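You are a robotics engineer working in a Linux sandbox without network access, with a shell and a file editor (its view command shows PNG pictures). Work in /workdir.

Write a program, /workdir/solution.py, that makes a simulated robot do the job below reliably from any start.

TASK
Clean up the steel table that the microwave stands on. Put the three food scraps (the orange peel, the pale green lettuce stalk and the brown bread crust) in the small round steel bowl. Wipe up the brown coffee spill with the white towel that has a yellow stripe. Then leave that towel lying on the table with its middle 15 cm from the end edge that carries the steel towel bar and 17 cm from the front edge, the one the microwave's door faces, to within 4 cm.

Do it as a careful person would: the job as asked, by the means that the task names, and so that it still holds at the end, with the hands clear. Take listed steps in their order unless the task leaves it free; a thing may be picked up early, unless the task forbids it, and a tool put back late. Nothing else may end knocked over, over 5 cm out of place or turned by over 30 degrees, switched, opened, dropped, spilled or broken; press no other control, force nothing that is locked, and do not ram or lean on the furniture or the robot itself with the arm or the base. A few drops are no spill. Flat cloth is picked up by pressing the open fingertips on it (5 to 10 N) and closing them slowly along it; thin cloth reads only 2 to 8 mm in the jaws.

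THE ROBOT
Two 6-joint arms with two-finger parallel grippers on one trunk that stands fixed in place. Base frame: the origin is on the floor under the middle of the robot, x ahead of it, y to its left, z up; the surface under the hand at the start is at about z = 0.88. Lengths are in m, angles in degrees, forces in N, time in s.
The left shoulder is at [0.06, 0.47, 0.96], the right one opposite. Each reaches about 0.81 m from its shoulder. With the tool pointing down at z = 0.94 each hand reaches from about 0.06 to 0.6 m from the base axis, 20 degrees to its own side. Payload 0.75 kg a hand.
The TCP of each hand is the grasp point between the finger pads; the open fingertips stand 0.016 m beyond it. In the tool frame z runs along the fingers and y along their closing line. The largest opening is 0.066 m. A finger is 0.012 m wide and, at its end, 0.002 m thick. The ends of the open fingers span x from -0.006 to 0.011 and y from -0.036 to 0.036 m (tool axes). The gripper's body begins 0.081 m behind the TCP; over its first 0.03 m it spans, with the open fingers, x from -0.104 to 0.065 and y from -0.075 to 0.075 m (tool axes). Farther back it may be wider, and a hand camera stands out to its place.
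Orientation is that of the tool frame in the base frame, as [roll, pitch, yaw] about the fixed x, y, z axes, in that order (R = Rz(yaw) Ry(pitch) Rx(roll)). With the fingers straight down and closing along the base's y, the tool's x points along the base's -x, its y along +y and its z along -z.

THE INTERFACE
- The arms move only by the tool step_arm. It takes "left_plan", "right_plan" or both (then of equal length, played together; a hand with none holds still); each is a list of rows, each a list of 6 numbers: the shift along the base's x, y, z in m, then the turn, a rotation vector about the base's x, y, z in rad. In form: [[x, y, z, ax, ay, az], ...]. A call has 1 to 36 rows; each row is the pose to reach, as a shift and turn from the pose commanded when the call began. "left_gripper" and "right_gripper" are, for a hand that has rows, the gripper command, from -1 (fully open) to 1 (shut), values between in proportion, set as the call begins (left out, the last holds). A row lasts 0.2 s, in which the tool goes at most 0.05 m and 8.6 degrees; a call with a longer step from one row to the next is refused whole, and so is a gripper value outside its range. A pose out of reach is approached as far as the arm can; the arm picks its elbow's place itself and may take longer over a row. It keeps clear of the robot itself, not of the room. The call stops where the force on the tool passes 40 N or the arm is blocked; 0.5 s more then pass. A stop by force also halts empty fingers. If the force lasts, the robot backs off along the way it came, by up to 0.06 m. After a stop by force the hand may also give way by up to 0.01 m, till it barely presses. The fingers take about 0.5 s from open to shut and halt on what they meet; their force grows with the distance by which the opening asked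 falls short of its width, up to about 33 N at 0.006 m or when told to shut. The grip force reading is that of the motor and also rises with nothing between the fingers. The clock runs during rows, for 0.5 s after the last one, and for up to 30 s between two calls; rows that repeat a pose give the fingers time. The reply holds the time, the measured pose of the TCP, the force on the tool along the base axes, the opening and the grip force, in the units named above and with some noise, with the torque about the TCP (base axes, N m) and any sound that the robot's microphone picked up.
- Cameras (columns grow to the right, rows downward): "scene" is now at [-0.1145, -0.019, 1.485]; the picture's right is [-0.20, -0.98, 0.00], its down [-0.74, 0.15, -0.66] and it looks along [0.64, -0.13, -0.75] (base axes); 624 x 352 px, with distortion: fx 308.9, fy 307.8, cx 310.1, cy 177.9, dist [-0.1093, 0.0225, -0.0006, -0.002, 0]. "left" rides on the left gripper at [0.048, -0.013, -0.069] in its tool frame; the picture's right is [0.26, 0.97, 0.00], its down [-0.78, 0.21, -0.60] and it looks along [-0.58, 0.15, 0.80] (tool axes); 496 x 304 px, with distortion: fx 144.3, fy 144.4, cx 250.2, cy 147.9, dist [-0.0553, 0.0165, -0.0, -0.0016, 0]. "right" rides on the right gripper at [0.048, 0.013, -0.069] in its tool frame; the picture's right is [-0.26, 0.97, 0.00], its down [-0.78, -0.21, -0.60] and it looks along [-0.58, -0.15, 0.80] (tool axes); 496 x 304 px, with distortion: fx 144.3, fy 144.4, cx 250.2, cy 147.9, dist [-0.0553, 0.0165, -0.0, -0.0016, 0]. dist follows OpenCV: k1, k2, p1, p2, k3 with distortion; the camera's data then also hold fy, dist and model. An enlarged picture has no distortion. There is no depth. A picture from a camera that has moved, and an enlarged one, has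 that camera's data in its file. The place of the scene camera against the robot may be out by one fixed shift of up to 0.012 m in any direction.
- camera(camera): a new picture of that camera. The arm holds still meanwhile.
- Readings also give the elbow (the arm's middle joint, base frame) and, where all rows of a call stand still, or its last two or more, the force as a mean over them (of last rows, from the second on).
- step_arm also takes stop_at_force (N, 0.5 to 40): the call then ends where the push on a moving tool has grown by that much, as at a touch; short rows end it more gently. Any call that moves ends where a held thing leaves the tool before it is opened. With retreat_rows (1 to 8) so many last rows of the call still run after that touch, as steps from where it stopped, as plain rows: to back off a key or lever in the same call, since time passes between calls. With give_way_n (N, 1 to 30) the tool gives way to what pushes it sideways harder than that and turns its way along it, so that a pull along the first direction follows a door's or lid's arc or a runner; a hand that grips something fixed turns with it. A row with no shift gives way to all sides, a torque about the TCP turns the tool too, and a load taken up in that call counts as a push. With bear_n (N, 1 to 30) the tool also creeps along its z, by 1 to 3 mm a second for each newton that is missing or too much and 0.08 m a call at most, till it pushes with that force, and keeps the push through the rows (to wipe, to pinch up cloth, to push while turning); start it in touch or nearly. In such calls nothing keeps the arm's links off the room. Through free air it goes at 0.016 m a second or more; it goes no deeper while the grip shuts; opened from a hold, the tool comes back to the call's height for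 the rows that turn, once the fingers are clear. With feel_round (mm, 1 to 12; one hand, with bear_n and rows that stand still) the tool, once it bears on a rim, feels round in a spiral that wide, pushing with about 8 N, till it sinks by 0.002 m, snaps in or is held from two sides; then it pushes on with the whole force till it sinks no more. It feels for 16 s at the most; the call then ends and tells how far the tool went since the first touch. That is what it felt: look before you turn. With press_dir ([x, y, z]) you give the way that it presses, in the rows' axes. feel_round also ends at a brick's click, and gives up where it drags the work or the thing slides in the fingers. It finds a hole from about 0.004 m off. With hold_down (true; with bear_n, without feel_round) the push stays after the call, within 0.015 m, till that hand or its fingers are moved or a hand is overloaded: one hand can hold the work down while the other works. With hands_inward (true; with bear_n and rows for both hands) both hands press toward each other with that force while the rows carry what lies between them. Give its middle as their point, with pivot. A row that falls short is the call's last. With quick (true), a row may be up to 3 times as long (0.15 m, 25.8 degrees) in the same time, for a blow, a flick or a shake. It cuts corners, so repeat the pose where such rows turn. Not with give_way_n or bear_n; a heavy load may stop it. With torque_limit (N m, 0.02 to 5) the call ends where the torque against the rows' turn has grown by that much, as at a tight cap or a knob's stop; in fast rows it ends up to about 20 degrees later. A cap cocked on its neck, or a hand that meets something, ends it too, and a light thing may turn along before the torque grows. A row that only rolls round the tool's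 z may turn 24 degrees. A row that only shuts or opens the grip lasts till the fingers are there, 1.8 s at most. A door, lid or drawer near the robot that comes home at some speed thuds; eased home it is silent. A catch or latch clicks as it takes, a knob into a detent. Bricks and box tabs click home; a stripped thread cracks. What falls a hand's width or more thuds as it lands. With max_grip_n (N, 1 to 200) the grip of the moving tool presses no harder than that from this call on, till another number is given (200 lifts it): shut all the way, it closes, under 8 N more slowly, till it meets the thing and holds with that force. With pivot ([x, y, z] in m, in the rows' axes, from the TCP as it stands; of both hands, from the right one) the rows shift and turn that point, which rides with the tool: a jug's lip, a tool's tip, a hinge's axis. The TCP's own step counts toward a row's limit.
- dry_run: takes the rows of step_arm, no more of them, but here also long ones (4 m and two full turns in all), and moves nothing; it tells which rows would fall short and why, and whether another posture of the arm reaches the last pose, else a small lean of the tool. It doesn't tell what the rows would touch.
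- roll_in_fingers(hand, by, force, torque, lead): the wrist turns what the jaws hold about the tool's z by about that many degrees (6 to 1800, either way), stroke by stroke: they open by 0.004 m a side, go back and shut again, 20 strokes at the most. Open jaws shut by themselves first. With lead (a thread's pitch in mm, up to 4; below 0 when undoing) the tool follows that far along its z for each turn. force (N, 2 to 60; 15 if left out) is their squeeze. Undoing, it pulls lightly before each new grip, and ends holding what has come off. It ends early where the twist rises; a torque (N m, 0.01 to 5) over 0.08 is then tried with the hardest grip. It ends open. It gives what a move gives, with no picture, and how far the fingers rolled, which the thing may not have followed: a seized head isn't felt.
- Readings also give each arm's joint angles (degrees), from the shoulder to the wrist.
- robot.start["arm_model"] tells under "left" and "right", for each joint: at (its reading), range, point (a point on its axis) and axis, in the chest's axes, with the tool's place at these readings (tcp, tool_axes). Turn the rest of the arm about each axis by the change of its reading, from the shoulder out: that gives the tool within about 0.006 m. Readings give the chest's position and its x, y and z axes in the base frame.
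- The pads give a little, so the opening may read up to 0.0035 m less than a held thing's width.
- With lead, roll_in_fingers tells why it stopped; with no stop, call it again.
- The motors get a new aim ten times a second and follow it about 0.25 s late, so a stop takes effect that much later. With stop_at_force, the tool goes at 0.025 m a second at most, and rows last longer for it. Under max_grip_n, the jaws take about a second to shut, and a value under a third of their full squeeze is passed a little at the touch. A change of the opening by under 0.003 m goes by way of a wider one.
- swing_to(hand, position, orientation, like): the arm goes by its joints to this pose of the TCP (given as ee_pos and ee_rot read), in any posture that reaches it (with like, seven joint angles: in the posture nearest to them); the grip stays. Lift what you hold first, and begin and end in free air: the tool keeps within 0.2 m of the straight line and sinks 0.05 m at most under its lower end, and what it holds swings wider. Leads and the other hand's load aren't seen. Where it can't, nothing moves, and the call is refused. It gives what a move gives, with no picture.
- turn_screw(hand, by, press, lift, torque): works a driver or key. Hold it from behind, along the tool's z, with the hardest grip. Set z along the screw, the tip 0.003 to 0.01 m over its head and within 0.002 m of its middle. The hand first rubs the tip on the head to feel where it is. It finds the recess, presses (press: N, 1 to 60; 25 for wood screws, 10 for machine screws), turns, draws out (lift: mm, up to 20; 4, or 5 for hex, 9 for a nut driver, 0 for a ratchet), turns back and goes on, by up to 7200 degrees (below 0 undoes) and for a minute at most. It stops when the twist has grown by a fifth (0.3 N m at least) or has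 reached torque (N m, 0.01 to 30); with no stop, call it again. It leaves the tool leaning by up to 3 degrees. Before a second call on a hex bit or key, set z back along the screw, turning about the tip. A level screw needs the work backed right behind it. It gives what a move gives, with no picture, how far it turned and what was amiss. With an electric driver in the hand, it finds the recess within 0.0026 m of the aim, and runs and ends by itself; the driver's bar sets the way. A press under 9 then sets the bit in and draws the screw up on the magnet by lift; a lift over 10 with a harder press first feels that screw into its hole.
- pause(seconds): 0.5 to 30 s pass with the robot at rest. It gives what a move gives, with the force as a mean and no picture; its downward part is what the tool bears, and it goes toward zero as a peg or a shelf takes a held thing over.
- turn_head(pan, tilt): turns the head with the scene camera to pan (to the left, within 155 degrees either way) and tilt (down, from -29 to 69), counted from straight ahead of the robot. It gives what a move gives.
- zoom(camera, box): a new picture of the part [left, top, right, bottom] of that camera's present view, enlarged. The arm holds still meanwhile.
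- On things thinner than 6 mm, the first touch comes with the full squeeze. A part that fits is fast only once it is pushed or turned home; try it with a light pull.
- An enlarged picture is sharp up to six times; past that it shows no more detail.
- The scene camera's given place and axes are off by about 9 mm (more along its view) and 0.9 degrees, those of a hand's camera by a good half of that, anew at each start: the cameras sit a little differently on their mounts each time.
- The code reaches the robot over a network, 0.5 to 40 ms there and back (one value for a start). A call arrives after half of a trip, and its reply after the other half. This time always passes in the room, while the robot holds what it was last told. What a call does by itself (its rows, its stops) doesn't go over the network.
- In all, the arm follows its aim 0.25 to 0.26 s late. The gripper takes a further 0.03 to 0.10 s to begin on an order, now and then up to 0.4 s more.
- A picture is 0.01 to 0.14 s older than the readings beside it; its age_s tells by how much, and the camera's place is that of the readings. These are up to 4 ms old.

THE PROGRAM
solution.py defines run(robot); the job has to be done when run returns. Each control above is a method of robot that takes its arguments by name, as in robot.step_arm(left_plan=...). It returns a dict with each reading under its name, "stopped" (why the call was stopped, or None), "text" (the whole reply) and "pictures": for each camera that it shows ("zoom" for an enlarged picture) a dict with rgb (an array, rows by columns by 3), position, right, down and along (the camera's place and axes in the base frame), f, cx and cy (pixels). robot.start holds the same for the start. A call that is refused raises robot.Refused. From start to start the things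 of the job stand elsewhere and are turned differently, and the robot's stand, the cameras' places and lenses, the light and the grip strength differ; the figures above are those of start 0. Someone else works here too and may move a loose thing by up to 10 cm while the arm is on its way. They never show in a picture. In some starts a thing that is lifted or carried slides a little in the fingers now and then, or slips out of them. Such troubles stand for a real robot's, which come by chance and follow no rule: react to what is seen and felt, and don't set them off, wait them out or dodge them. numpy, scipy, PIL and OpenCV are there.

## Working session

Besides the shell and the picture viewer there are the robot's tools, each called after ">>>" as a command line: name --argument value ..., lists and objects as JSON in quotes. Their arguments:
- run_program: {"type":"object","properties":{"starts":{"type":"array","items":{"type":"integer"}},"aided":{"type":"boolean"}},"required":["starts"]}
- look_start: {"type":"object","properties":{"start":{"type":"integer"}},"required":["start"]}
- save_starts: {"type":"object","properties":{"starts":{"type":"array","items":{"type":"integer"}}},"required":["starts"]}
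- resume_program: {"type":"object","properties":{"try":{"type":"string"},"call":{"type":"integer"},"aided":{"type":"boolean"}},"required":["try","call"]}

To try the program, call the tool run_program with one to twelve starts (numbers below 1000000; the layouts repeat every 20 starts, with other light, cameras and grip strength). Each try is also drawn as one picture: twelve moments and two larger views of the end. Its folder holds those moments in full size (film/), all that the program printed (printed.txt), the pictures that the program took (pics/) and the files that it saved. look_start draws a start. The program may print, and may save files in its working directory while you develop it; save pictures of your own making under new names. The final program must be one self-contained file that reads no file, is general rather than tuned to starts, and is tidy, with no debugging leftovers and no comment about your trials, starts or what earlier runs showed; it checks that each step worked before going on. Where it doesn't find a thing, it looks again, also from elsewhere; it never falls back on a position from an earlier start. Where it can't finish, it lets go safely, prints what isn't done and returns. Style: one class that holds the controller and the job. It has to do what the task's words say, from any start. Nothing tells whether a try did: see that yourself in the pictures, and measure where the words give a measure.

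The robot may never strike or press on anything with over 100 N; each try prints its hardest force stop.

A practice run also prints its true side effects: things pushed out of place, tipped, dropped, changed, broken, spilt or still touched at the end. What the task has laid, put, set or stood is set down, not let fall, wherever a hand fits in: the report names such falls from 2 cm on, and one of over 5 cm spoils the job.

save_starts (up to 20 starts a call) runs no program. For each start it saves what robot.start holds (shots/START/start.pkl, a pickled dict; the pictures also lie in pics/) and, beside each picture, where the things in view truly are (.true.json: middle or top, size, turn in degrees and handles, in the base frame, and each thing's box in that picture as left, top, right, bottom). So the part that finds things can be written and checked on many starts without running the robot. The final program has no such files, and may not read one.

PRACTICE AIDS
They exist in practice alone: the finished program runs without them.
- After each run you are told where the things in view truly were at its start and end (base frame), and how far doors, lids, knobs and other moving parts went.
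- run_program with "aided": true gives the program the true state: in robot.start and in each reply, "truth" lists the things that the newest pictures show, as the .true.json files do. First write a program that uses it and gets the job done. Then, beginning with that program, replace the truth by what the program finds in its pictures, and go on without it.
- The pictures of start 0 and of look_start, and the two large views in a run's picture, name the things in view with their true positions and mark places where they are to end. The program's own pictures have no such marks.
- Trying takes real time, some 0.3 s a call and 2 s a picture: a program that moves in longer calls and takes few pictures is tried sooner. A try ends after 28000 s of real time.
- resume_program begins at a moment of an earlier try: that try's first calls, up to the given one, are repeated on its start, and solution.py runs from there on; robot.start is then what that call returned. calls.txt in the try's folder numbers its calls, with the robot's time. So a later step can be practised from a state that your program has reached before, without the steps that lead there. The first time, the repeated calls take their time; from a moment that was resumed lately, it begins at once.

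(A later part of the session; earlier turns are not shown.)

```bash
cd /workdir; cat dev/p3_motion.py dev/p4_look.py
```

```text
    # ------------------------------------------------------------------ moving

    def reading(self, hand, name):
        return np.array(self.readings[f"{hand}_{name}"])

    def rotation(self, hand):
        return Rotation.from_euler("xyz", self.reading(hand, "ee_rot"), degrees=True)

    def misreading(self, hand, poses):
        """The shift and turn from where the tool is read to where it is."""
        return self.offsets[hand] @ self.jacobian(hand, poses)

    def pose(self, hand):
        error = np.zeros(6)
        for _ in range(3):
            _, across, fingers = (Rotation.from_rotvec(error[3:]) * self.rotation(hand)).as_matrix().T
            heading = self.bearing(across) - 90
            lean = np.degrees(np.arctan2(fingers[:2] @ self.unit(heading), -fingers[2]))
            pose = np.r_[self.reading(hand, "ee_pos") + error[:3], heading, lean]
            error = self.misreading(hand, pose)
        return self.unwound(hand, pose)

    def play(self, hand, rows, **options):
        """Run rows in as many calls as it takes, and tell why they were stopped, if they were."""
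        places, turns = rows[:, :3], Rotation.from_rotvec(rows[:, 3:])
        place, turn = np.zeros(3), Rotation.identity()
        for first in range(0, len(rows), 36):
            part = slice(first, first + 36)
            plan = np.column_stack([places[part] - place, (turns[part] * turn.inv()).as_rotvec()])
            try:
                self.readings = self.robot.step_arm(**{f"{hand}_plan": plan.tolist()}, **options)
            except self.robot.Refused as refusal:
                raise Trouble(f"a move was refused ({refusal})") from refusal
            if self.readings["stopped"] or "bear_n" in options:
                self.lead[hand], self.trend[hand] = np.zeros(2), np.zeros(2)
            if self.readings["stopped"]:
                return self.readings["stopped"]
            place, turn = places[part][-1], turns[part][-1]
        return None

    @staticmethod
    def in_steps(corners, stride):
        """Points along a line of corners, at most a stride and 6 degrees apart."""
        points = [corners[0]]
        for start, end in zip(corners, corners[1:]):
            count = max(np.linalg.norm((end - start)[:3]) / stride, np.linalg.norm((end - start)[3:]) / 6, 1)
            points.extend(np.linspace(start, end, int(np.ceil(count)) + 1)[1:])
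        return np.array(points)

    def leads(self, hand, poses):
        """Shifts and turns by which the aim runs ahead of the poses, for sag and friction in shoulder and elbow."""
        upper, fore = (np.arctan2(limb[:, 2], np.linalg.norm(limb[:, :2], axis=1))
                       for limb in self.limbs(hand, poses)[:2])
        reaches = np.linalg.norm(poses[1:, :2] - self.shoulder[hand][:2], axis=1)
        angles = [self.lead[hand]]
        for move, reach in zip(np.degrees(np.diff([upper, fore - upper])).T, reaches):
            self.trend[hand] = np.clip(self.trend[hand] + move / 0.7, -1, 1)
            wanted = SAG * (reach - SAG_FROM) + FRICTION_LAG * reach * self.trend[hand]
            limit = 0.6 if len(angles) > 1 else 2.2
            angles.append(angles[-1] + np.clip(wanted - angles[-1], -limit, limit))
        self.lead[hand] = angles[-1]
        leads = (np.radians(angles)[..., None] * self.jacobian(hand, poses)[:, 1:3]).sum(axis=1)
        return np.vstack([leads[1], leads[1:]]) - leads[0]

    def rows_for(self, hand, poses, led):
        aims = (self.leads(hand, poses) if led else 0) - self.misreading(hand, poses)
        frames = Rotation.from_matrix(self.tool_axes(poses).transpose(0, 2, 1))
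        turns = Rotation.from_rotvec(aims[:, 3:]) * frames * self.rotation(hand).inv()
        rows = np.hstack([poses[:, :3] + aims[:, :3] - self.reading(hand, "ee_pos"), turns.as_rotvec()])
        return np.vstack([rows[0] / 2, rows]) if np.linalg.norm(rows[0, 3:]) > 0.08 else rows

    def follow(self, hand, waypoints, stride=0.035, led=True, **options):
        """Move along waypoints, and go on more slowly where only the joints' friction has stopped the arm."""
        self.parked[hand] = False
        for slowdown in (1, 2, 2, 3, 3):
            poses = self.in_steps([self.pose(hand), *waypoints], stride / slowdown)
            stopped = self.play(hand, self.rows_for(hand, poses, led), **options)
            if not stopped:
                return
            self.check_stop(hand, stopped)
            waypoints = poses[np.linalg.norm((poses - self.pose(hand))[:, :3], axis=1).argmin() + 1:]
            if not len(waypoints):
                return
        raise Trouble(f"the {hand} hand is stopped again and again")

    def check_stop(self, hand, stopped):
        """Give up a move that was stopped, unless in free air a stretched arm's friction has read as a push."""
        if "left the tool" in stopped:
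            self.load[hand] = None
            raise Trouble(f"what the {hand} hand held slipped out")
        if self.microwave is not None:
            spare, gaps = self.spare_reach(hand, self.pose(hand)), self.gaps(hand, self.pose(hand), self.opening[hand])
            if spare < 0.09:
                self.wanted_reach = min(self.wanted_reach + 0.005, 0.07)
                room = min(gaps["furniture"] - 0.015, gaps["controls"] - 0.015, gaps["table"], gaps["bowl"])
                if "force" in stopped and room > 0:
                    return
            if gaps["furniture"] < self.wanted_room:
                self.wanted_room += 0.01
        raise Trouble(f"the {hand} hand was stopped ({stopped})")

    def shift(self, hand, by):
        """Move without turning."""
        self.follow(hand, [self.pose(hand) + np.r_[by, 0, 0]], 0.015)

    def settle(self, hand, goal, tolerance):
        """Make up for what the soft joints fall short by; the height matters least."""
        for _ in range(4):
            error = (goal - self.pose(hand))[:3]
            if np.linalg.norm(error * [1, 1, 0.5]) < tolerance:
                return
            self.shift(hand, error * min(0.85, 0.03 / np.linalg.norm(error)))
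        if np.linalg.norm((goal - self.pose(hand))[:3]) > 0.02:
            raise Trouble(f"the {hand} hand does not get to its place")

    def rest_pose(self, hand, azimuth):
        """Drawn in close to the shoulder and high, where the arm can swing freely."""
        return np.r_[self.shoulder[hand][:2] + PARK_RADIUS * self.unit(azimuth), PARK_Z, azimuth, 0]

    def swing(self, hand, start, end):
        return [self.rest_pose(hand, azimuth) for azimuth in np.linspace(start, end, int(abs(end - start) / 17) + 2)]

    def travel(self, hand, goal, target=None, tolerance=0.008):
        """Go to a pose over the table by a free way."""
        start, way = self.pose(hand), []
        if self.parked[hand]:
            way = self.swing(hand, self.azimuth(hand, start), self.azimuth(hand, goal))
            start = way[-1]
        self.follow(hand, way + self.plan_route(hand, start, goal, target), 0.035 if self.load[hand] is None else 0.025)
        self.settle(hand, goal, tolerance)

    def park(self, hand):
        """Draw the arm in and swing it outward, out of the scene camera's view."""
        if self.parked[hand]:
            return
        here = self.pose(hand)
        way = self.swing(hand, self.azimuth(hand, here), 70 if hand == "left" else -70)
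        if self.microwave is not None and here[2] < PARK_Z - 0.08:
            way = self.plan_route(hand, here, way[0]) + way[1:]
        self.follow(hand, way)
        self.parked[hand] = True

    def set_opening(self, hand, opening, rows=2, **options):
        self.opening[hand] = opening = float(np.clip(opening, 0, FULL_OPENING))
        options[f"{hand}_gripper"] = 1 - 2 * opening / FULL_OPENING
        return self.play(hand, np.zeros((rows, 6)), **options)

    def sink(self, hand, pose):
        """Creep down to a pose, or until something bears the hand; tell the height that is left."""
        idle = 0
        for _ in range(25):
            error = (pose - self.pose(hand))[:3]
            if -error[2] < 0.002 or idle >= 9:
                break
            rows = np.zeros((int(np.clip(-error[2] / 0.003, 3, 5)), 6))
            if -error[2] > 0.017 and not idle:
                rows[:, :2] = np.clip(0.7 * error[:2], -0.003, 0.003)
            stopped = self.play(hand, rows, bear_n=3, press_dir=DOWN)
            if stopped:
                self.check_stop(hand, stopped)
            elif (pose - self.pose(hand))[2] - error[2] < 0.0012:
                idle += len(rows)
            else:
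                idle = 0
        return self.pose(hand)[2] - pose[2]

    def rise(self, hand, height):
        """Go straight up by about this much."""
        goal = self.pose(hand)[2] + height
        for _ in range(3):
            short = goal - self.pose(hand)[2]
            if short < 0.006:
                return
            self.shift(hand, [0, 0, short + 0.003])

    # ------------------------------------------------------------------ looking

    def picture(self, camera, box=None):
        """A picture or an enlargement with the camera's true place, as far as that is known."""
        if box is None:
            pic = self.robot.camera(camera=camera)["pictures"][camera]
        else:
            pic = self.robot.zoom(camera=camera, box=box)["pictures"]["zoom"]
        if camera == "scene":
            return self.corrected(pic, self.head_error, pic["position"])
        if box is None:
            self.calibrate(camera, pic, self.pose(camera))
        return self.corrected(pic, self.misreading(camera, self.pose(camera)), self.reading(camera, "ee_pos"))

    def calibrate(self, hand, pic, pose):
        """Work out the joints' offsets from all that the hand's camera has shown so far."""
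        self.edges[hand].append((self.find_edges(pic, hand), self.jacobian(hand, pose)[:, 3:]))
        if sum(len(edges) for edges, _ in self.edges[hand]) > 20:
            self.offsets[hand] = self.fit_angles(self.edges[hand], OFFSET_SPREAD)

    def enlargement(self, camera, view, places):
        """An enlargement, exposed for itself, of the part of a camera's view that shows these places."""
        corners = self.project(view, self.at_height(places, TABLE_Z))
        size = np.array(view["rgb"].shape[1::-1])
        low = np.clip(corners.min(axis=0), 0, size - 40)
        high = np.clip(corners.max(axis=0), low + 30, size)
        return self.picture(camera, [int(value) for value in (*low, *high)])

    def zoom(self, us, vs):
        return self.enlargement("scene", self.view, self.to_base(self.grid(us, vs).reshape(-1, 2)))

    def turn_head(self, pan, tilt):
        self.head_error[3:] = 0
        self.readings = self.robot.turn_head(pan=float(np.clip(pan, -150, 150)), tilt=float(np.clip(tilt, 0, 68)))
        self.view = self.picture("scene")

    def face_table(self):
        toward = self.at_height(self.to_base([0.35, 0.27]), TABLE_Z) - self.view["position"]
        self.turn_head(self.bearing(toward), np.degrees(np.arctan2(-toward[2], np.linalg.norm(toward[:2]))))

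    def level_head(self):
        """Take out the head camera's tilt."""
        self.head_error[3:5] = self.fit_angles([(self.find_edges(self.view), np.eye(3))], np.radians([1, 1, 1.5]))[:2]
        self.view = self.corrected(self.view, self.head_error, self.view["position"])
        self.find_table(self.view)

    def locate_table(self):
        pan, tilt = self.readings["head pan, tilt"]
        for turn, dip in [(0, tilt)] + list(itertools.product((0, 35, -35, 80, -80), (38, 25))):
            self.turn_head(pan + turn, dip)
            if not self.find_table(self.view):
                continue
            self.face_table()
            if self.find_table(self.view):
                self.level_head()
                close = self.zoom((-0.08, 0.84), (-0.03, 0.45))
                self.refine_table(close)
                self.microwave = self.find_microwave(self.view, close)
                if self.microwave is not None:
                    return
        raise Trouble("the table with the microwave was not found")

    def get_ready(self):
        """Move the arms out of the way, find the table, and calibrate the arms by its edges."""
        first_poses = {hand: self.pose(hand) for hand in HANDS}
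        for hand in HANDS:
            self.insist(self.park, hand)
        self.locate_table()
        for hand in HANDS:
            self.calibrate(hand, self.robot.start["pictures"][hand], first_poses[hand])
            self.picture(hand)

    def realign(self, correction):
        """Shift all that the head has seen, so that it agrees with a hand's camera."""
        self.head_error[:2] += correction
        self.corner = self.corner + correction
        self.view = dict(self.view, position=self.view["position"] + np.r_[correction, 0])
        for thing in (self.bowl, self.towel, *self.scraps):
            if thing is not None:
                thing["xy"] = thing["xy"] + correction

    def switch_to(self, hand):
        """Line the head's view up as this hand's camera last did, and tell by how much things moved."""
        correction = self.lined_up.get(hand, np.zeros(2)) - self.head_error[:2]
        self.realign(correction)
        return correction

    def loose_scraps(self, pic):
        """Scraps that the picture shows outside the bowl, leaving out the towel's stripe and glare on its cloth."""
        scraps = self.find_scraps(pic, self.bowl is not None and self.bowl_mask(pic, self.bowl["xy"]))
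        if self.towel is None:
            return scraps
        stripe = {"xy": self.towel["xy"] - STRIPE_TO_MIDDLE * self.towel["inward"], "turn": self.towel["turn"],
                  "size": np.array([TOWEL_SIZE[0], 0.016])}
        return [scrap for scrap in scraps if self.slab_gap(self.at_height([scrap["xy"]], TABLE_Z), 0,
                                                           self.towel if scrap["whitish"] else stripe, 0.01) > 0.008]

    def notice(self, pics):
        """Add the things that these pictures show, the closest view first, to those that are known."""
        for pic in pics:
            self.towel = self.towel or self.find_towel(pic)
            if self.spill is None:
                self.spill = self.find_spill(pic)
        if self.bowl is None:
            place, score = self.find_bowl(pics[-1], self.to_base([0.42, 0.25]), 0.48)
            self.bowl = {"xy": place} if score > 0.4 else None
        sightings, self.scraps = self.scraps + [scrap for pic in pics for scrap in self.loose_scraps(pic)], []
        for scrap in sorted(sightings, key=lambda scrap: 0 if scrap["whole"] else 1 / scrap["size"].prod()):
            if all(np.linalg.norm(scrap["xy"] - other["xy"]) > 0.028 for other in self.scraps):
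                self.scraps.append(scrap)

    def look_from(self, hand, pose):
        self.switch_to(hand)
        self.travel(hand, pose, tolerance=0.015)
        self.notice([self.picture(hand)])

    def survey(self, enough):
        """With the arms out of the way, find the things anew; where that is not enough, look from elsewhere."""
        for hand in HANDS:
            self.insist(self.park, hand)
        self.bowl, self.towel, self.scraps = None, None, []
        self.notice([self.zoom((-0.02, 0.44), (-0.02, 0.4)), self.zoom((0.34, 0.8), (-0.02, 0.36)),
                     self.zoom((-0.08, 0.84), (-0.03, 0.45))])
        if not enough():
            self.notice([self.picture("scene")])
        for hand in HANDS:
            for spot in self.to_base([[0.15, 0.3], [0.15, 0.1], [0.3, 0.15], [0.45, 0.17], [0.6, 0.17], [0.75, 0.17]]):
                pose = None if enough() else self.plan_look(hand, spot)
                if pose is not None:
                    self.attempt(self.look_from, hand, pose)
            self.insist(self.park, hand)
        return enough()

    def doubts(self, thing):
        """How often a thing has been missed at this very place."""
        return sum(np.linalg.norm(self.to_table(thing["xy"]) - place) < 0.008 for place in self.disputed)

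    def dispute(self, thing, name):
        """Take a thing to have been moved, unless the head has seen it there again and again."""
        if self.doubts(thing) < 2:
            self.disputed.append(self.to_table(thing["xy"]))
            raise Trouble(f"{name} is no longer where it was")

    def check_scrap(self, hand, scrap):
        """Look at a scrap with the hand's camera and line the head's view of things up with it."""
        view = self.picture(hand)
        close = self.enlargement(hand, view, scrap["xy"] + 0.06 * self.unit(np.arange(0, 360, 30)))
        seen = self.loose_scraps(close) + self.loose_scraps(view)
        corners = scrap["xy"] + self.grid([-0.012, 0.012], [-0.012, 0.012])
        if self.sample(view, np.uint8(self.bowl_mask(view, self.bowl["xy"])), corners, TABLE_Z + SCRAP_HEIGHT)[0].any():
            return

        def believable(miss):
            shared = any(np.linalg.norm(known["xy"] + miss - other["xy"]) < 0.01
                         for known in self.scraps if known is not scrap for other in seen)
            return np.linalg.norm(miss) < (0.05 if shared or self.doubts(scrap) else 0.016 if scrap["whole"] else 0.025)

        matches = [other for other in seen if believable(other["xy"] - scrap["xy"])]
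        if not matches:
            self.dispute(scrap, "a scrap")
            return
        match = min(matches, key=lambda other: np.linalg.norm(other["xy"] - scrap["xy"]) + 0.02 * (not other["whole"])
                    + 0.03 * abs(np.log(other["size"].prod() / scrap["size"].prod())))
        share = match["size"].prod() / scrap["size"].prod()
        if share > (1.6 if scrap["whole"] else 1.25):
            scrap.update(match)
            return
        self.realign(match["xy"] - scrap["xy"])
        self.lined_up[hand] = self.head_error[:2].copy()
        if match["whole"] and share > 0.7:
            square = scrap["size"][0] < 1.25 * scrap["size"][1]
            scrap["turn"] += self.wrap(match["turn"] - scrap["turn"], 90 if square else 180)

    def check_bowl(self):
        """Look past the hand whether the bowl still stands where it stood."""
        u, v = self.to_table(self.bowl["xy"])
        pic = self.zoom((u - 0.13, u + 0.13), (v - 0.11, v + 0.18))
        if self.find_bowl(pic, self.bowl["xy"], 0.005)[1] < 0.18:
            self.dispute(self.bowl, "the bowl")

    def check_towel(self, hand):
        """Look whether the hand's camera shows the towel where the head saw it."""
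        view = self.picture(hand)
        close = self.enlargement(hand, view, self.towel["xy"] + 0.14 * self.unit(np.arange(0, 360, 30)))
        seen = self.find_towel(close) or self.find_towel(view)
        if seen is None or np.linalg.norm(seen["xy"] - self.towel["xy"]) > 0.04:
            self.dispute(self.towel, "the towel")

    def tints(self):
        """A grid of (u, v) around the spill, how brown the table looks there, and where it lies bare."""
        low, high = self.spill.min(axis=0) - 0.07, self.spill.max(axis=0) + [0.07, 0.12]
        cells = self.grid(*[np.arange(first, last, 0.003) for first, last in zip(low, high)])
        pic, places = self.zoom(*zip(low, high)), self.to_base(cells)
        red, _, blue = cv2.split(self.smoothed(pic, 2) + 10)
        tint, bare = self.sample(pic, np.log(red / blue), places, TABLE_Z)
        points = self.at_height(places, TABLE_Z)[..., None, :]
        bare &= self.on_table(places, 0.015) & (self.furniture_gap(points, 0) > 0.04)
        for thing in (self.towel, *self.scraps):
            bare &= self.slab_gap(points, 0, thing, SCRAP_HEIGHT) > 0.018
        return cells, tint, bare

    def clean_tints(self):
        """How the table around the spill would look if it were clean."""
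        cells, tint, bare = self.tints()
        spill = cv2.fillConvexPoly(np.zeros(tint.shape, np.uint8), np.int32((self.spill - cells[0, 0]) / 0.003), 1)
        bare &= cv2.dilate(spill, np.ones((9, 9))) == 0
        total, weight = (cv2.GaussianBlur(np.float32(values), (0, 0), 8) for values in (tint * bare, bare))
        return np.where(bare, tint, total / (weight + 1e-9))

    def find_stain(self, clean):
        """The (u, v) of all that looks browner than the clean table, if it is more than a few drops."""
        cells, tint, bare = self.tints()
        excess = tint - clean
        stains = self.blobs(self.opened(bare & (excess - np.percentile(excess[bare], 35) > 0.06)), 25)
        return cells[np.any(stains, axis=0)] if stains else None
```

```bash
cd /workdir; cat dev/p5_scraps.py dev/p6_towel.py dev/p7_job.py; cat dev/debug_tail.py; cat dev/tips.py
```

```text
    # ------------------------------------------------------------------ the scraps

    def choose_scrap(self):
        """The scrap that is safest to take next, the hand for it, and whether that hand can get it into the bowl."""
        options = []
        for scrap, (hand, other) in itertools.product(self.scraps, (HANDS, HANDS[::-1])):
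            self.switch_to(hand)
            cost, pose, _ = self.plan_grasp(hand, scrap)
            if np.isinf(cost):
                continue
            load = self.load_shape(scrap, pose)
            direct = self.plan_drop(hand, load)[0]
            options.append((cost + direct, scrap, hand, True))
            if direct > 12:
                detour = 10 + self.plan_relay(hand, other, scrap)[0]
                self.switch_to(other)
                options.append((cost + detour + self.plan_drop(other, load)[0], scrap, hand, False))
        cost, *choice = min(options, key=lambda option: option[0], default=(np.inf,))
        if np.isinf(cost):
            raise Trouble("no hand can get a scrap to the bowl")
        return choice

    def holds(self, hand):
        return self.reading(hand, "grip_width") > 0.008 and self.reading(hand, "grip_force") > 1

    def grip(self, hand, width):
        """Close lightly on a scrap of this width, easing off the table where that holds the fingers back."""
        reach = np.linalg.norm(self.pose(hand)[:2] - self.shoulder[hand][:2])
        for allowed in (4, -2):
            push = np.clip(self.reading(hand, "contact_force")[2] - allowed, 0, 15)
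            self.play(hand, np.array([[0, 0, push * YIELD * reach ** 2, 0, 0, 0]]))
            self.set_opening(hand, 0, rows=6, max_grip_n=LIGHT_GRIP)
            if self.reading(hand, "grip_width") < width + 0.003:
                break
        if not self.holds(hand):
            raise Trouble("the fingers closed on nothing")
        self.opening[hand] = float(self.reading(hand, "grip_width"))

    def grasp_for(self, hand, scrap, earlier=None):
        _, pose, opening = self.plan_grasp(hand, scrap, earlier)
        if pose is None:
            raise Trouble("the scrap is out of reach")
        return pose, opening

    def line_up(self, hand, scrap):
        """Look at a scrap from well clear of things, if the hand is new to the job or the head sees too little."""
        self.switch_to(hand)
        self.set_opening(hand, FULL_OPENING)
        lookout = None if hand in self.lined_up and scrap["whole"] else self.plan_look(hand, scrap["xy"])
        if lookout is not None:
            self.travel(hand, lookout, tolerance=0.015)
            self.check_scrap(hand, scrap)

    def pick_up(self, hand, scrap):
        """Line up on a scrap by the hand's camera, feel for the table, grip lightly and lift."""
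        self.line_up(hand, scrap)
        pose, opening = self.grasp_for(hand, scrap)
        for _ in range(3):
            earlier = pose
            self.travel(hand, self.backed_off(pose), scrap)
            self.check_scrap(hand, scrap)
            pose, opening = self.grasp_for(hand, scrap, earlier)
            if np.linalg.norm(pose[:2] - earlier[:2]) < 0.02 and np.abs(pose[3:] - earlier[3:]).max() < 15:
                break
        self.failed_grasps.append((hand, pose))
        if opening != self.opening[hand]:
            self.set_opening(hand, opening)
        self.follow(hand, [pose + HOVER * UP], 0.012)
        self.settle(hand, pose + HOVER * UP, 0.007)
        before = scrap["xy"]
        self.check_scrap(hand, scrap)
        pose[:2] += scrap["xy"] - before
        self.settle(hand, pose + HOVER * UP, 0.006)
        if self.sink(hand, pose) > 0.009:
            raise Trouble("the fingers touched something above the table")
        touch_height = self.pose(hand)[2]
        self.grip(hand, scrap["size"][int(abs(self.wrap(pose[3] - scrap["turn"], 180)) < 45)])
        self.load[hand] = self.load_shape(scrap, pose + (self.pose(hand)[2] - touch_height) * UP)
        self.scraps = [other for other in self.scraps if other is not scrap]
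        self.rise(hand, 0.022)
        self.follow(hand, [self.backed_off(pose)], 0.015)
        self.check_hold(hand)
        self.failed_grasps.pop()

    def check_hold(self, hand):
        if not self.holds(hand):
            raise Trouble("the scrap slipped out of the fingers")

    def let_go(self, hand, room):
        self.set_opening(hand, self.reading(hand, "grip_width") + room, rows=3)
        self.load[hand] = None

    def set_down(self, hand, pose):
        """Lay the scrap in the hand on the table."""
        self.travel(hand, self.backed_off(pose))
        self.follow(hand, [pose + HOVER * UP], 0.015)
        self.check_hold(hand)
        self.sink(hand, pose)
        self.let_go(hand, 0.02)
        self.rise(hand, 0.025)
        self.follow(hand, [self.backed_off(pose)], 0.02)

    def over_rim(self, pose, shape):
        """How high the lower half of a load is over the bowl's rim."""
        heights = self.balls(pose, shape)[0][:, 2]
        return (heights[0] + heights.min()) / 2 - TABLE_Z - BOWL_HEIGHT

    def put_in_bowl(self, hand):
        """Carry the scrap in the hand over the bowl and let it down where there is room below the rim."""
        shape = self.load[hand]
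        for allowance in (-0.005, -0.001, 0.002, 0.004, 0.005):
            cost, pose = self.plan_drop(hand, shape)
            if np.isinf(cost):
                break
            above = np.r_[pose[:2], CARRY_Z, pose[3:]]
            self.travel(hand, above + np.r_[-0.05 * self.unit(pose[3]), 0.005, 0, 0], tolerance=0.01)
            self.check_hold(hand)
            self.check_bowl()
            self.follow(hand, [above], 0.015)
            self.settle(hand, above, 0.007)
            self.check_hold(hand)
            self.sink(hand, pose - max(self.over_rim(pose, shape) - allowance + 0.004, 0.005) * UP)
            self.check_hold(hand)
            points = self.balls(self.pose(hand), shape)[0] - np.r_[self.bowl["xy"], 0]
            inside = self.over_rim(self.pose(hand), shape) < allowance
            if inside:
                self.let_go(hand, 0.012)
                self.delivered += 1
            self.in_bowl.append(points - [0, 0, 0.003 if inside else SCRAP_HEIGHT])
            self.rise(hand, CARRY_Z + 0.015 - self.pose(hand)[2])
            if inside:
                return
        self.failed_drops[hand] += 1
        raise Trouble(f"the {hand} hand found no room for the scrap in the bowl")

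    def carry(self, hand, scrap, direct):
        """Take a scrap to the bowl, or to where the other hand can reach it."""
        self.pick_up(hand, scrap)
        if direct:
            self.put_in_bowl(hand)
        else:
            self.set_down(hand, self.plan_relay(hand, HANDS[hand == "left"])[1])

    def slide_bowl(self, hand, shift):
        """Take the bowl by its rim and slide it this far."""
        self.switch_to(hand)
        if self.scraps:
            self.line_up(hand, self.scraps[0])
        cost, pose = self.plan_rim_hold(hand, shift)
        if np.isinf(cost):
            raise Trouble("there is no room to slide the bowl")
        self.set_opening(hand, RIM_OPENING)
        self.travel(hand, pose + 0.05 * UP, tolerance=0.007)
        self.check_bowl()
        if self.bowl_home is None:
            self.bowl_home = self.to_table(self.bowl["xy"])
        if self.sink(hand, pose) > 0.008:
            raise Trouble("the fingers touched something above the rim")
        self.set_opening(hand, 0, rows=6, max_grip_n=LIGHT_GRIP)
        goal = self.pose(hand) + np.r_[shift, 0.003, 0, 0]
        try:
            self.follow(hand, [goal], 0.01)
            self.settle(hand, goal, 0.008)
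        finally:
            self.bowl["xy"] = self.bowl["xy"] + shift
            self.set_opening(hand, RIM_OPENING, rows=4)
            self.rise(hand, 0.05)

    def clear_scraps(self):
        for _ in range(24):
            if not self.survey(lambda: self.bowl and (self.scraps or self.delivered >= SCRAP_COUNT)):
                raise Trouble("the bowl or a scrap was not found")
            if not self.scraps:
                return
            room = self.plan_room()
            if room is not None:
                self.attempt(self.slide_bowl, *room)
            else:
                scrap, hand, direct = self.choose_scrap()
                self.attempt(self.carry, hand, scrap, direct)
        raise Trouble("a scrap is still on the table")

    def return_bowl(self):
        """Slide the bowl back if it had to make room."""
        if self.bowl_home is None:
            return
        for tolerance in (0.015, 0.02, 0.025, 0.03, 0.035):
            if not self.survey(lambda: self.bowl):
                raise Trouble("the bowl was not found")
            shift = self.to_base(self.bowl_home) - self.bowl["xy"]
            if np.linalg.norm(shift) < tolerance:
                return
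            self.attempt(self.slide_bowl, min(HANDS, key=lambda hand: self.plan_rim_hold(hand, shift)[0]), shift)
        raise Trouble("the bowl could not be slid back")

    # ------------------------------------------------------------------ the towel

    def touch_towel(self, hand, pose):
        """Look at the towel from above, then set the open fingertips on its middle."""
        self.set_opening(hand, FULL_OPENING, max_grip_n=200)
        over_stripe = -0.045 * self.towel["inward"] - 0.04 * self.unit(pose[3])
        self.travel(hand, pose + np.r_[over_stripe, 0.09, 0, 0], self.towel, 0.012)
        self.check_towel(hand)
        self.follow(hand, [pose + HOVER * UP], 0.02)
        self.settle(hand, pose + HOVER * UP, 0.008)
        self.sink(hand, pose)

    def pinch_towel(self, hand):
        """Press the fingertips on the towel and close them slowly along it."""
        push, roll = PINCHES[self.failed_pinches % len(PINCHES)][:2]
        if roll:
            self.play(hand, np.r_[0, 0, 0, np.radians(roll) * self.unit(self.pose(hand)[3]), 0][None])
        self.failed_pinches += 1
        self.set_opening(hand, FULL_OPENING, rows=10, bear_n=push, press_dir=DOWN)
        for opening in (0.05, 0.033, 0.016, 0, 0):
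            self.set_opening(hand, opening, rows=3, bear_n=push, press_dir=DOWN)
        self.check_pinch(hand)
        self.failed_pinches -= 1

    def check_pinch(self, hand):
        if not 0.0015 < self.reading(hand, "grip_width") < 0.025:
            raise Trouble("the towel is not between the fingers")

    def towel_stays(self, hand):
        """Raise the hand a little, and tell whether a camera shows that the towel does not come along."""
        u, v = self.to_table(self.pose(hand))

        def stripes():
            pics = self.zoom((u - 0.16, u + 0.16), (v - 0.15, v + 0.25)), self.picture(hand)
            return [self.find_stripe(pic) for pic in pics]

        before = stripes()
        self.rise(hand, 0.05)
        return any(low and high and np.linalg.norm(low[1] - high[1]) < 0.008 for low, high in zip(before, stripes()))

    def release_towel(self, hand):
        """Open the fingers where they rest, which spreads the fold out again, and shake off what clings to them."""
        self.set_opening(hand, FULL_OPENING, rows=5)
        self.rise(hand, TABLE_Z + 0.08 - self.pose(hand)[2])
        for _ in range(3):
            self.set_opening(hand, 0, rows=3)
            self.set_opening(hand, FULL_OPENING, rows=3)
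            if self.towel_stays(hand):
                return
            self.shift(hand, [0, 0, TABLE_Z + 0.09 - self.pose(hand)[2]])

    def slide_towel(self, hand, pose, path):
        """Pinch the towel, slide its middle along a path of (u, v) under light pressure, and let go."""
        pose = pose + np.r_[self.switch_to(hand), 0, 0, 0]
        square = pose[3] - self.wrap(self.towel["turn"] - self.bearing(self.axes[1]), 90)
        self.touch_towel(hand, pose)
        try:
            self.pinch_towel(hand)
            offset = self.pose(hand)[:2] - self.towel["xy"]
            for places in np.array_split(self.to_base(path) + offset, max(len(path) // 2, 1)):
                height = self.pose(hand)[2]
                self.follow(hand, [np.r_[xy, height, square, pose[4]] for xy in places], 0.016, led=False,
                            bear_n=5, press_dir=DOWN)
                self.check_pinch(hand)
        finally:
            self.release_towel(hand)

    def wipe_path(self, stain):
        """Strokes to and fro over a stain, ending where the towel leaves the spill's place in view."""
        low, high = stain.min(axis=0), stain.max(axis=0)
        spread = max((high[0] - low[0]) / 2 - 0.02, 0.01)
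        lanes = np.maximum((low[0] + high[0]) / 2 + spread * np.array([0, 1, -1, 0.5, -0.5, 1, -1, 0]), 0.09)
        near, far = max(low[1] - 0.045, 0.11), high[1] + 0.035
        aside = self.spill[:, 1].min() - 0.115
        if aside < 0.08:
            aside = self.spill[:, 1].max() + 0.115
        return np.array([[u, v] for u in lanes for v in (near, far)] + [[lanes[-1], near], [lanes[-1], aside]])

    def find_towel_again(self):
        if not self.survey(lambda: self.towel and self.spill is not None):
            raise Trouble("the towel or the spill was not found")

    def wipe_spill(self):
        self.find_towel_again()
        clean, stain = self.clean_tints(), self.spill
        for _ in range(8):
            path = self.wipe_path(stain)
            wiped = self.attempt(self.slide_towel, *self.plan_pinch(path), path)
            self.find_towel_again()
            if wiped:
                stain = self.find_stain(clean)
            if stain is None:
                return
        raise Trouble("coffee is still on the table")

    def lay_towel(self):
        for tolerance in (0.012, 0.022, 0.025, 0.028, 0.031, 0.034):
            if not self.survey(lambda: self.towel):
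                raise Trouble("the towel was not found")
            if np.linalg.norm(self.to_table(self.towel["xy"]) - TOWEL_GOAL) < tolerance:
                return
            self.attempt(self.slide_towel, *self.plan_pinch([TOWEL_GOAL]), [TOWEL_GOAL])
        raise Trouble("the towel is not in its place")

    # ------------------------------------------------------------------ the job

    def attempt(self, action, hand, *details):
        """Tell whether an action of a hand worked; if not, leave that hand empty and off the table."""
        try:
            action(hand, *details)
        except Trouble as trouble:
            print(f"Looking again, because {trouble}.")
            self.insist(self.free_hand, hand)
            return False
        return True

    def insist(self, action, hand):
        """Do something that the job cannot go on without; if it is stopped, try again from higher up."""
        for _ in range(2):
            try:
                return action(hand)
            except Trouble as trouble:
                print(f"Trying again, because {trouble}.")
                self.play(hand, np.array([[0, 0, 0.012, 0, 0, 0], [0, 0, 0.024, 0, 0, 0]]))
        return action(hand)

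    def free_hand(self, hand):
        """Set down the scrap that the hand still holds, open it and lift it off the table."""
        if self.load[hand] is not None and self.holds(hand):
            self.rise(hand, CARRY_Z - self.pose(hand)[2] if self.pose(hand)[2] > TABLE_Z + 0.025 else 0.02)
            self.set_down(hand, self.plan_relay(hand, hand)[1])
        if self.load[hand] is None and self.opening[hand] == 0:
            self.set_opening(hand, FULL_OPENING, rows=5)
        self.load[hand] = None
        self.rise(hand, TABLE_Z + 0.045 - self.pose(hand)[2])

    def withdraw(self):
        for hand in HANDS:
            try:
                self.insist(self.free_hand, hand)
                self.insist(self.park, hand)
            except Trouble as trouble:
                print(f"The {hand} hand is not clear, because {trouble}.")

    def run(self):
        steps = {"putting the scraps in the bowl": self.clear_scraps, "leaving the bowl in its place": self.return_bowl,
                 "wiping up the spill": self.wipe_spill, "laying the towel in its place": self.lay_towel}
        try:
            self.get_ready()
        except Trouble as trouble:
            print(f"Not done: {', '.join(steps)}, because {trouble}.")
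            return
        for name, step in steps.items():
            try:
                if any(load is not None for load in self.load.values()):
                    raise Trouble("a hand still holds a scrap")
                step()
                print(f"Done: {name}.")
            except Trouble as trouble:
                print(f"Not done: {name}, because {trouble}.")
            self.withdraw()


def run(robot):
    TableCleaner(robot).run()


import time as _time, traceback as _tb
_log=open('log.txt','w'); np.set_printoptions(precision=4,suppress=True,linewidth=250)
def LOG(*a): print(*a,file=_log,flush=True)
class _Proxy:
    def __init__(s,r): s._r=r; s.start=r.start; s.Refused=r.Refused; s.n=0
    def __getattr__(s,name):
        f=getattr(s._r,name)
        def g(**kw):
            s.n+=1; r=f(**kw)
            if name=='step_arm':
                h='left' if 'left_plan' in kw else 'right'; p=np.array(kw[h+'_plan'])
                extra=[l for l in r['text'].split('\n') if not l.startswith(('t:','stops so far','left_','right_','chest','head pan','left joints','right joints'))]
                LOG(f"  #{s.n} t{r['t']:.1f} {h[0]} n{len(p)} d{(p[-1,:3]*1e3).round(0)}",{k:(round(v,2) if isinstance(v,float) else v) for k,v in kw.items() if 'plan' not in k and k!='press_dir'} or '',r[h+'_ee_pos'],r[h+'_ee_rot'],'F',r[h+'_contact_force'],'w',r[h+'_grip_width'],r[h+'_grip_force'],'STOP '+str(r['stopped'])[:75] if r['stopped'] else '',' '.join(x for x in extra if not x.startswith('stopped'))[:160])
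            else: LOG(f"  #{s.n} {name} {kw}")
            if name in('camera','zoom'):
                import json as _j
                for k,p in r['pictures'].items():
                    cv2.imwrite(f'c{s.n:03d}_{k}.png',p['rgb'][...,::-1]); _j.dump({a:(b.tolist() if isinstance(b,np.ndarray) else b) for a,b in p.items() if a!='rgb'},open(f'c{s.n:03d}_{k}.json','w'))
            if name in('camera','zoom') and r.get('truth'):
                LOG('      truth',[(t['name'][:6],t['centre'],t.get('yaw')) for t in r['truth'] if 'micro' not in t['name']])
            return r
        return g
def _short(x):
    if isinstance(x,dict): return 'pic' if 'rgb' in x else {k:_short(v) for k,v in x.items() if k not in('shape','inward','whitish')}
    if isinstance(x,(list,tuple)): return [_short(v) for v in x]
    if isinstance(x,np.ndarray): return x.round(4).tolist() if x.size<8 else f'arr{x.shape}'
    if isinstance(x,(float,np.floating)): return round(float(x),4)
    if callable(x): return 'fn'
    if isinstance(x,np.bool_): return bool(x)
    return x
def _trace(name,after=None):
    f=getattr(TableCleaner,name,None)
    if f is None: return
    def g(self,*a,**k):
        try: r=f(self,*a,**k)
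        except Trouble as e:
            LOG(name,'TROUBLE',e); raise
        LOG(name,_short(a),'->',_short(r),_short(after(self)) if after else ''); return r
    setattr(TableCleaner,name,g)
_trace('locate_table',lambda s:(s.corner,s.axes[1],s.microwave)); _trace('survey',lambda s:(s.bowl,s.towel,s.scraps))
_trace('put_in_bowl',lambda s:[p[0] for p in s.in_bowl]); _trace('lay_towel',lambda s:s.to_table(s.towel['xy'])); _trace('check_bowl',lambda s:s.bowl); _trace('check_scrap',lambda s:s.head_error[:2]); _trace('calibrate',lambda s:{h:np.degrees(s.offsets[h][[0,3,4,5]]).round(1) for h in HANDS}); _trace('level_head',lambda s:np.degrees(s.head_error[3:]).round(2))
for _n in 'choose_scrap plan_room slide_bowl switch_to pick_up set_down free_hand travel pinch_towel find_stain check_towel find_towel find_stripe towel_stays release_towel plan_pinch plan_drop_ sink'.split(): _trace(_n)
_ls=TableCleaner.loose_scraps
def _ls2(self,pic):
    r=_ls(self,pic); LOG('   seen',[(x['xy'].round(3).tolist(),(x['size']*1e3).round().astype(int).tolist(),int(x['whole'])) for x in r]); return r  # _SHARE
TableCleaner.loose_scraps=_ls2
_fb=TableCleaner.find_bowl
def _fb2(self,pic,near,span):
    r=_fb(self,pic,near,span); LOG('   find_bowl',_short(near),span,'->',_short(r)); return r
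TableCleaner.find_bowl=_fb2
_lo=TableCleaner.sink
def _lo2(self,hand,pose):
    if self.load[hand] is not None and self.bowl and np.linalg.norm(pose[:2]-self.bowl['xy'])<0.06:
        LOG('ABOVE',hand,_short(self.pose(hand)),_short(self.bowl['xy'])); self.robot.camera(camera=hand)
    return _lo(self,hand,pose)
TableCleaner.sink=_lo2
def run(robot):
    t=_time.time(); p=_Proxy(robot); c=TableCleaner(p)
    try: c.run()
    except Exception: print(_tb.format_exc()[-900:])
    print('real',round(_time.time()-t),'sim',c.readings['t'],'calls',p.n)
import sys,json,pickle; sys.path.insert(0,'dev')
from util import *
from scipy.spatial.transform import Rotation as R
ns=cleaner(); T=ns['TableCleaner']
import glob,re
def tips(run,n,hand):
    L=[l for l in open(f'runs/{run}/log.txt') if re.match(r'  #\d+ t',l) and int(l.split()[0][1:])<n and l.split()[2]==hand[0]][-1]
    m=re.search(r'\[([-\d.]+), ([-\d.]+), ([-\d.]+)\] \[([-\d.]+), ([-\d.]+), ([-\d.]+)\] F.* w ([\d.]+)',L); g=np.array(m.groups(),float)
    pic={k:np.array(v) if isinstance(v,list) else v for k,v in json.load(open(f'runs/{run}/c{n:03d}_{hand}.json')).items()}
    pic['rgb']=cv2.imread(f'runs/{run}/c{n:03d}_{hand}.png')[...,::-1]
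    M=R.from_euler('xyz',g[3:6],degrees=True).as_matrix()
    P=np.array([[x,s*(g[6]/2+y),z] for s in(-1,1) for x,y,z in((0.008,0,0.016),(-0.004,0,0.016),(0.008,0.003,0.016))])
    return pic,T.project(T,pic,g[:3]+P@M.T) if False else proj(pic,g[:3]+P@M.T)
def proj(pic,P):
    c=T.__new__(T); return c.project(pic,P)
if __name__=='__main__':
    out=[]
    for a in sys.argv[1:]:
        run,n,hand=a.split(':'); pic,px=tips(run,int(n),hand); S=4
        im=cv2.resize(np.uint8(255*(pic['rgb'][...,::-1]/255)**0.6),None,fx=S,fy=S,interpolation=cv2.INTER_CUBIC)
        for q in px: cv2.circle(im,(int((q[0]+.5)*S),int((q[1]+.5)*S)),3,(0,255,0),-1)
        out.append(im[30*S:180*S,160*S:330*S])
    while len(out)%3: out.append(out[0]*0)
    cv2.imwrite('/tmp/v.png',np.vstack([np.hstack(out[i:i+3]) for i in range(0,len(out),3)]))
```

```bash
cd /workdir; python3 dev/tips.py 041_start777:117:right 041_start717:133:right 041_start737:121:right 041_start757:113:right; grep -n "TROUBLE\|pick_up\|choose_scrap" runs/041_start777/log.txt | cut -c1-250 | head -50
```

```text
45:choose_scrap [] -> [{'xy': [0.52, -0.052], 'turn': 7.9031, 'size': [0.0525, 0.0364], 'whole': True}, 'left', True] 
87:pick_up ['left', {'xy': [0.5119, -0.049], 'turn': 8.1152, 'size': [0.0525, 0.0364], 'whole': True}] -> None 
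130:choose_scrap [] -> [{'xy': [0.5165, -0.1354], 'turn': 29.372, 'size': [0.0607, 0.0274], 'whole': True}, 'right', False] 
171:pick_up ['right', {'xy': [0.5481, -0.147], 'turn': 30.9766, 'size': [0.0607, 0.0274], 'whole': True}] -> None 
207:choose_scrap [] -> [{'xy': [0.4727, -0.0738], 'turn': 105.1645, 'size': [0.0623, 0.0266], 'whole': True}, 'left', True] 
239:pick_up ['left', {'xy': [0.4786, -0.076], 'turn': 104.9219, 'size': [0.0623, 0.0266], 'whole': True}] -> None 
276:choose_scrap [] -> [{'xy': [0.7143, -0.1518], 'turn': 139.433, 'size': [0.0415, 0.0378], 'whole': True}, 'right', False] 
307:pick_up TROUBLE the fingers touched something above the table
328:choose_scrap [] -> [{'xy': [0.7135, -0.1535], 'turn': 138.5688, 'size': [0.0425, 0.0379], 'whole': True}, 'right', False] 
357:pick_up TROUBLE the fingers touched something above the table
378:choose_scrap [] -> [{'xy': [0.7128, -0.1556], 'turn': 142.3574, 'size': [0.0419, 0.0381], 'whole': True}, 'right', False] 
408:pick_up TROUBLE the fingers touched something above the table
429:choose_scrap [] -> [{'xy': [0.7113, -0.1577], 'turn': 142.2581, 'size': [0.0421, 0.038], 'whole': True}, 'right', False] 
457:pick_up TROUBLE the fingers touched something above the table
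478:choose_scrap [] -> [{'xy': [0.7113, -0.1577], 'turn': 142.2581, 'size': [0.0421, 0.038], 'whole': True}, 'right', False] 
506:pick_up TROUBLE the fingers touched something above the table
527:choose_scrap [] -> [{'xy': [0.7117, -0.1597], 'turn': 142.2067, 'size': [0.042, 0.038], 'whole': True}, 'right', False] 
557:pick_up TROUBLE the fingers touched something above the table
578:choose_scrap [] -> [{'xy': [0.7104, -0.1611], 'turn': 143.4922, 'size': [0.0425, 0.0374], 'whole': True}, 'right', False] 
608:pick_up TROUBLE the fingers touched something above the table
629:choose_scrap [] -> [{'xy': [0.7097, -0.1626], 'turn': 144.301, 'size': [0.0415, 0.0376], 'whole': True}, 'right', False] 
658:pick_up TROUBLE the fingers touched something above the table
679:choose_scrap [] -> [{'xy': [0.7101, -0.1627], 'turn': 144.2853, 'size': [0.0423, 0.0378], 'whole': True}, 'right', False] 
713:pick_up ['right', {'xy': [0.7479, -0.1788], 'turn': 143.5051, 'size': [0.0423, 0.0378], 'whole': True}] -> None 
745:choose_scrap [] -> [{'xy': [0.4766, -0.0777], 'turn': 21.0108, 'size': [0.0405, 0.0375], 'whole': True}, 'left', True] 
776:pick_up ['left', {'xy': [0.4749, -0.0804], 'turn': 19.9759, 'size': [0.0405, 0.0375], 'whole': True}] -> None 
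```

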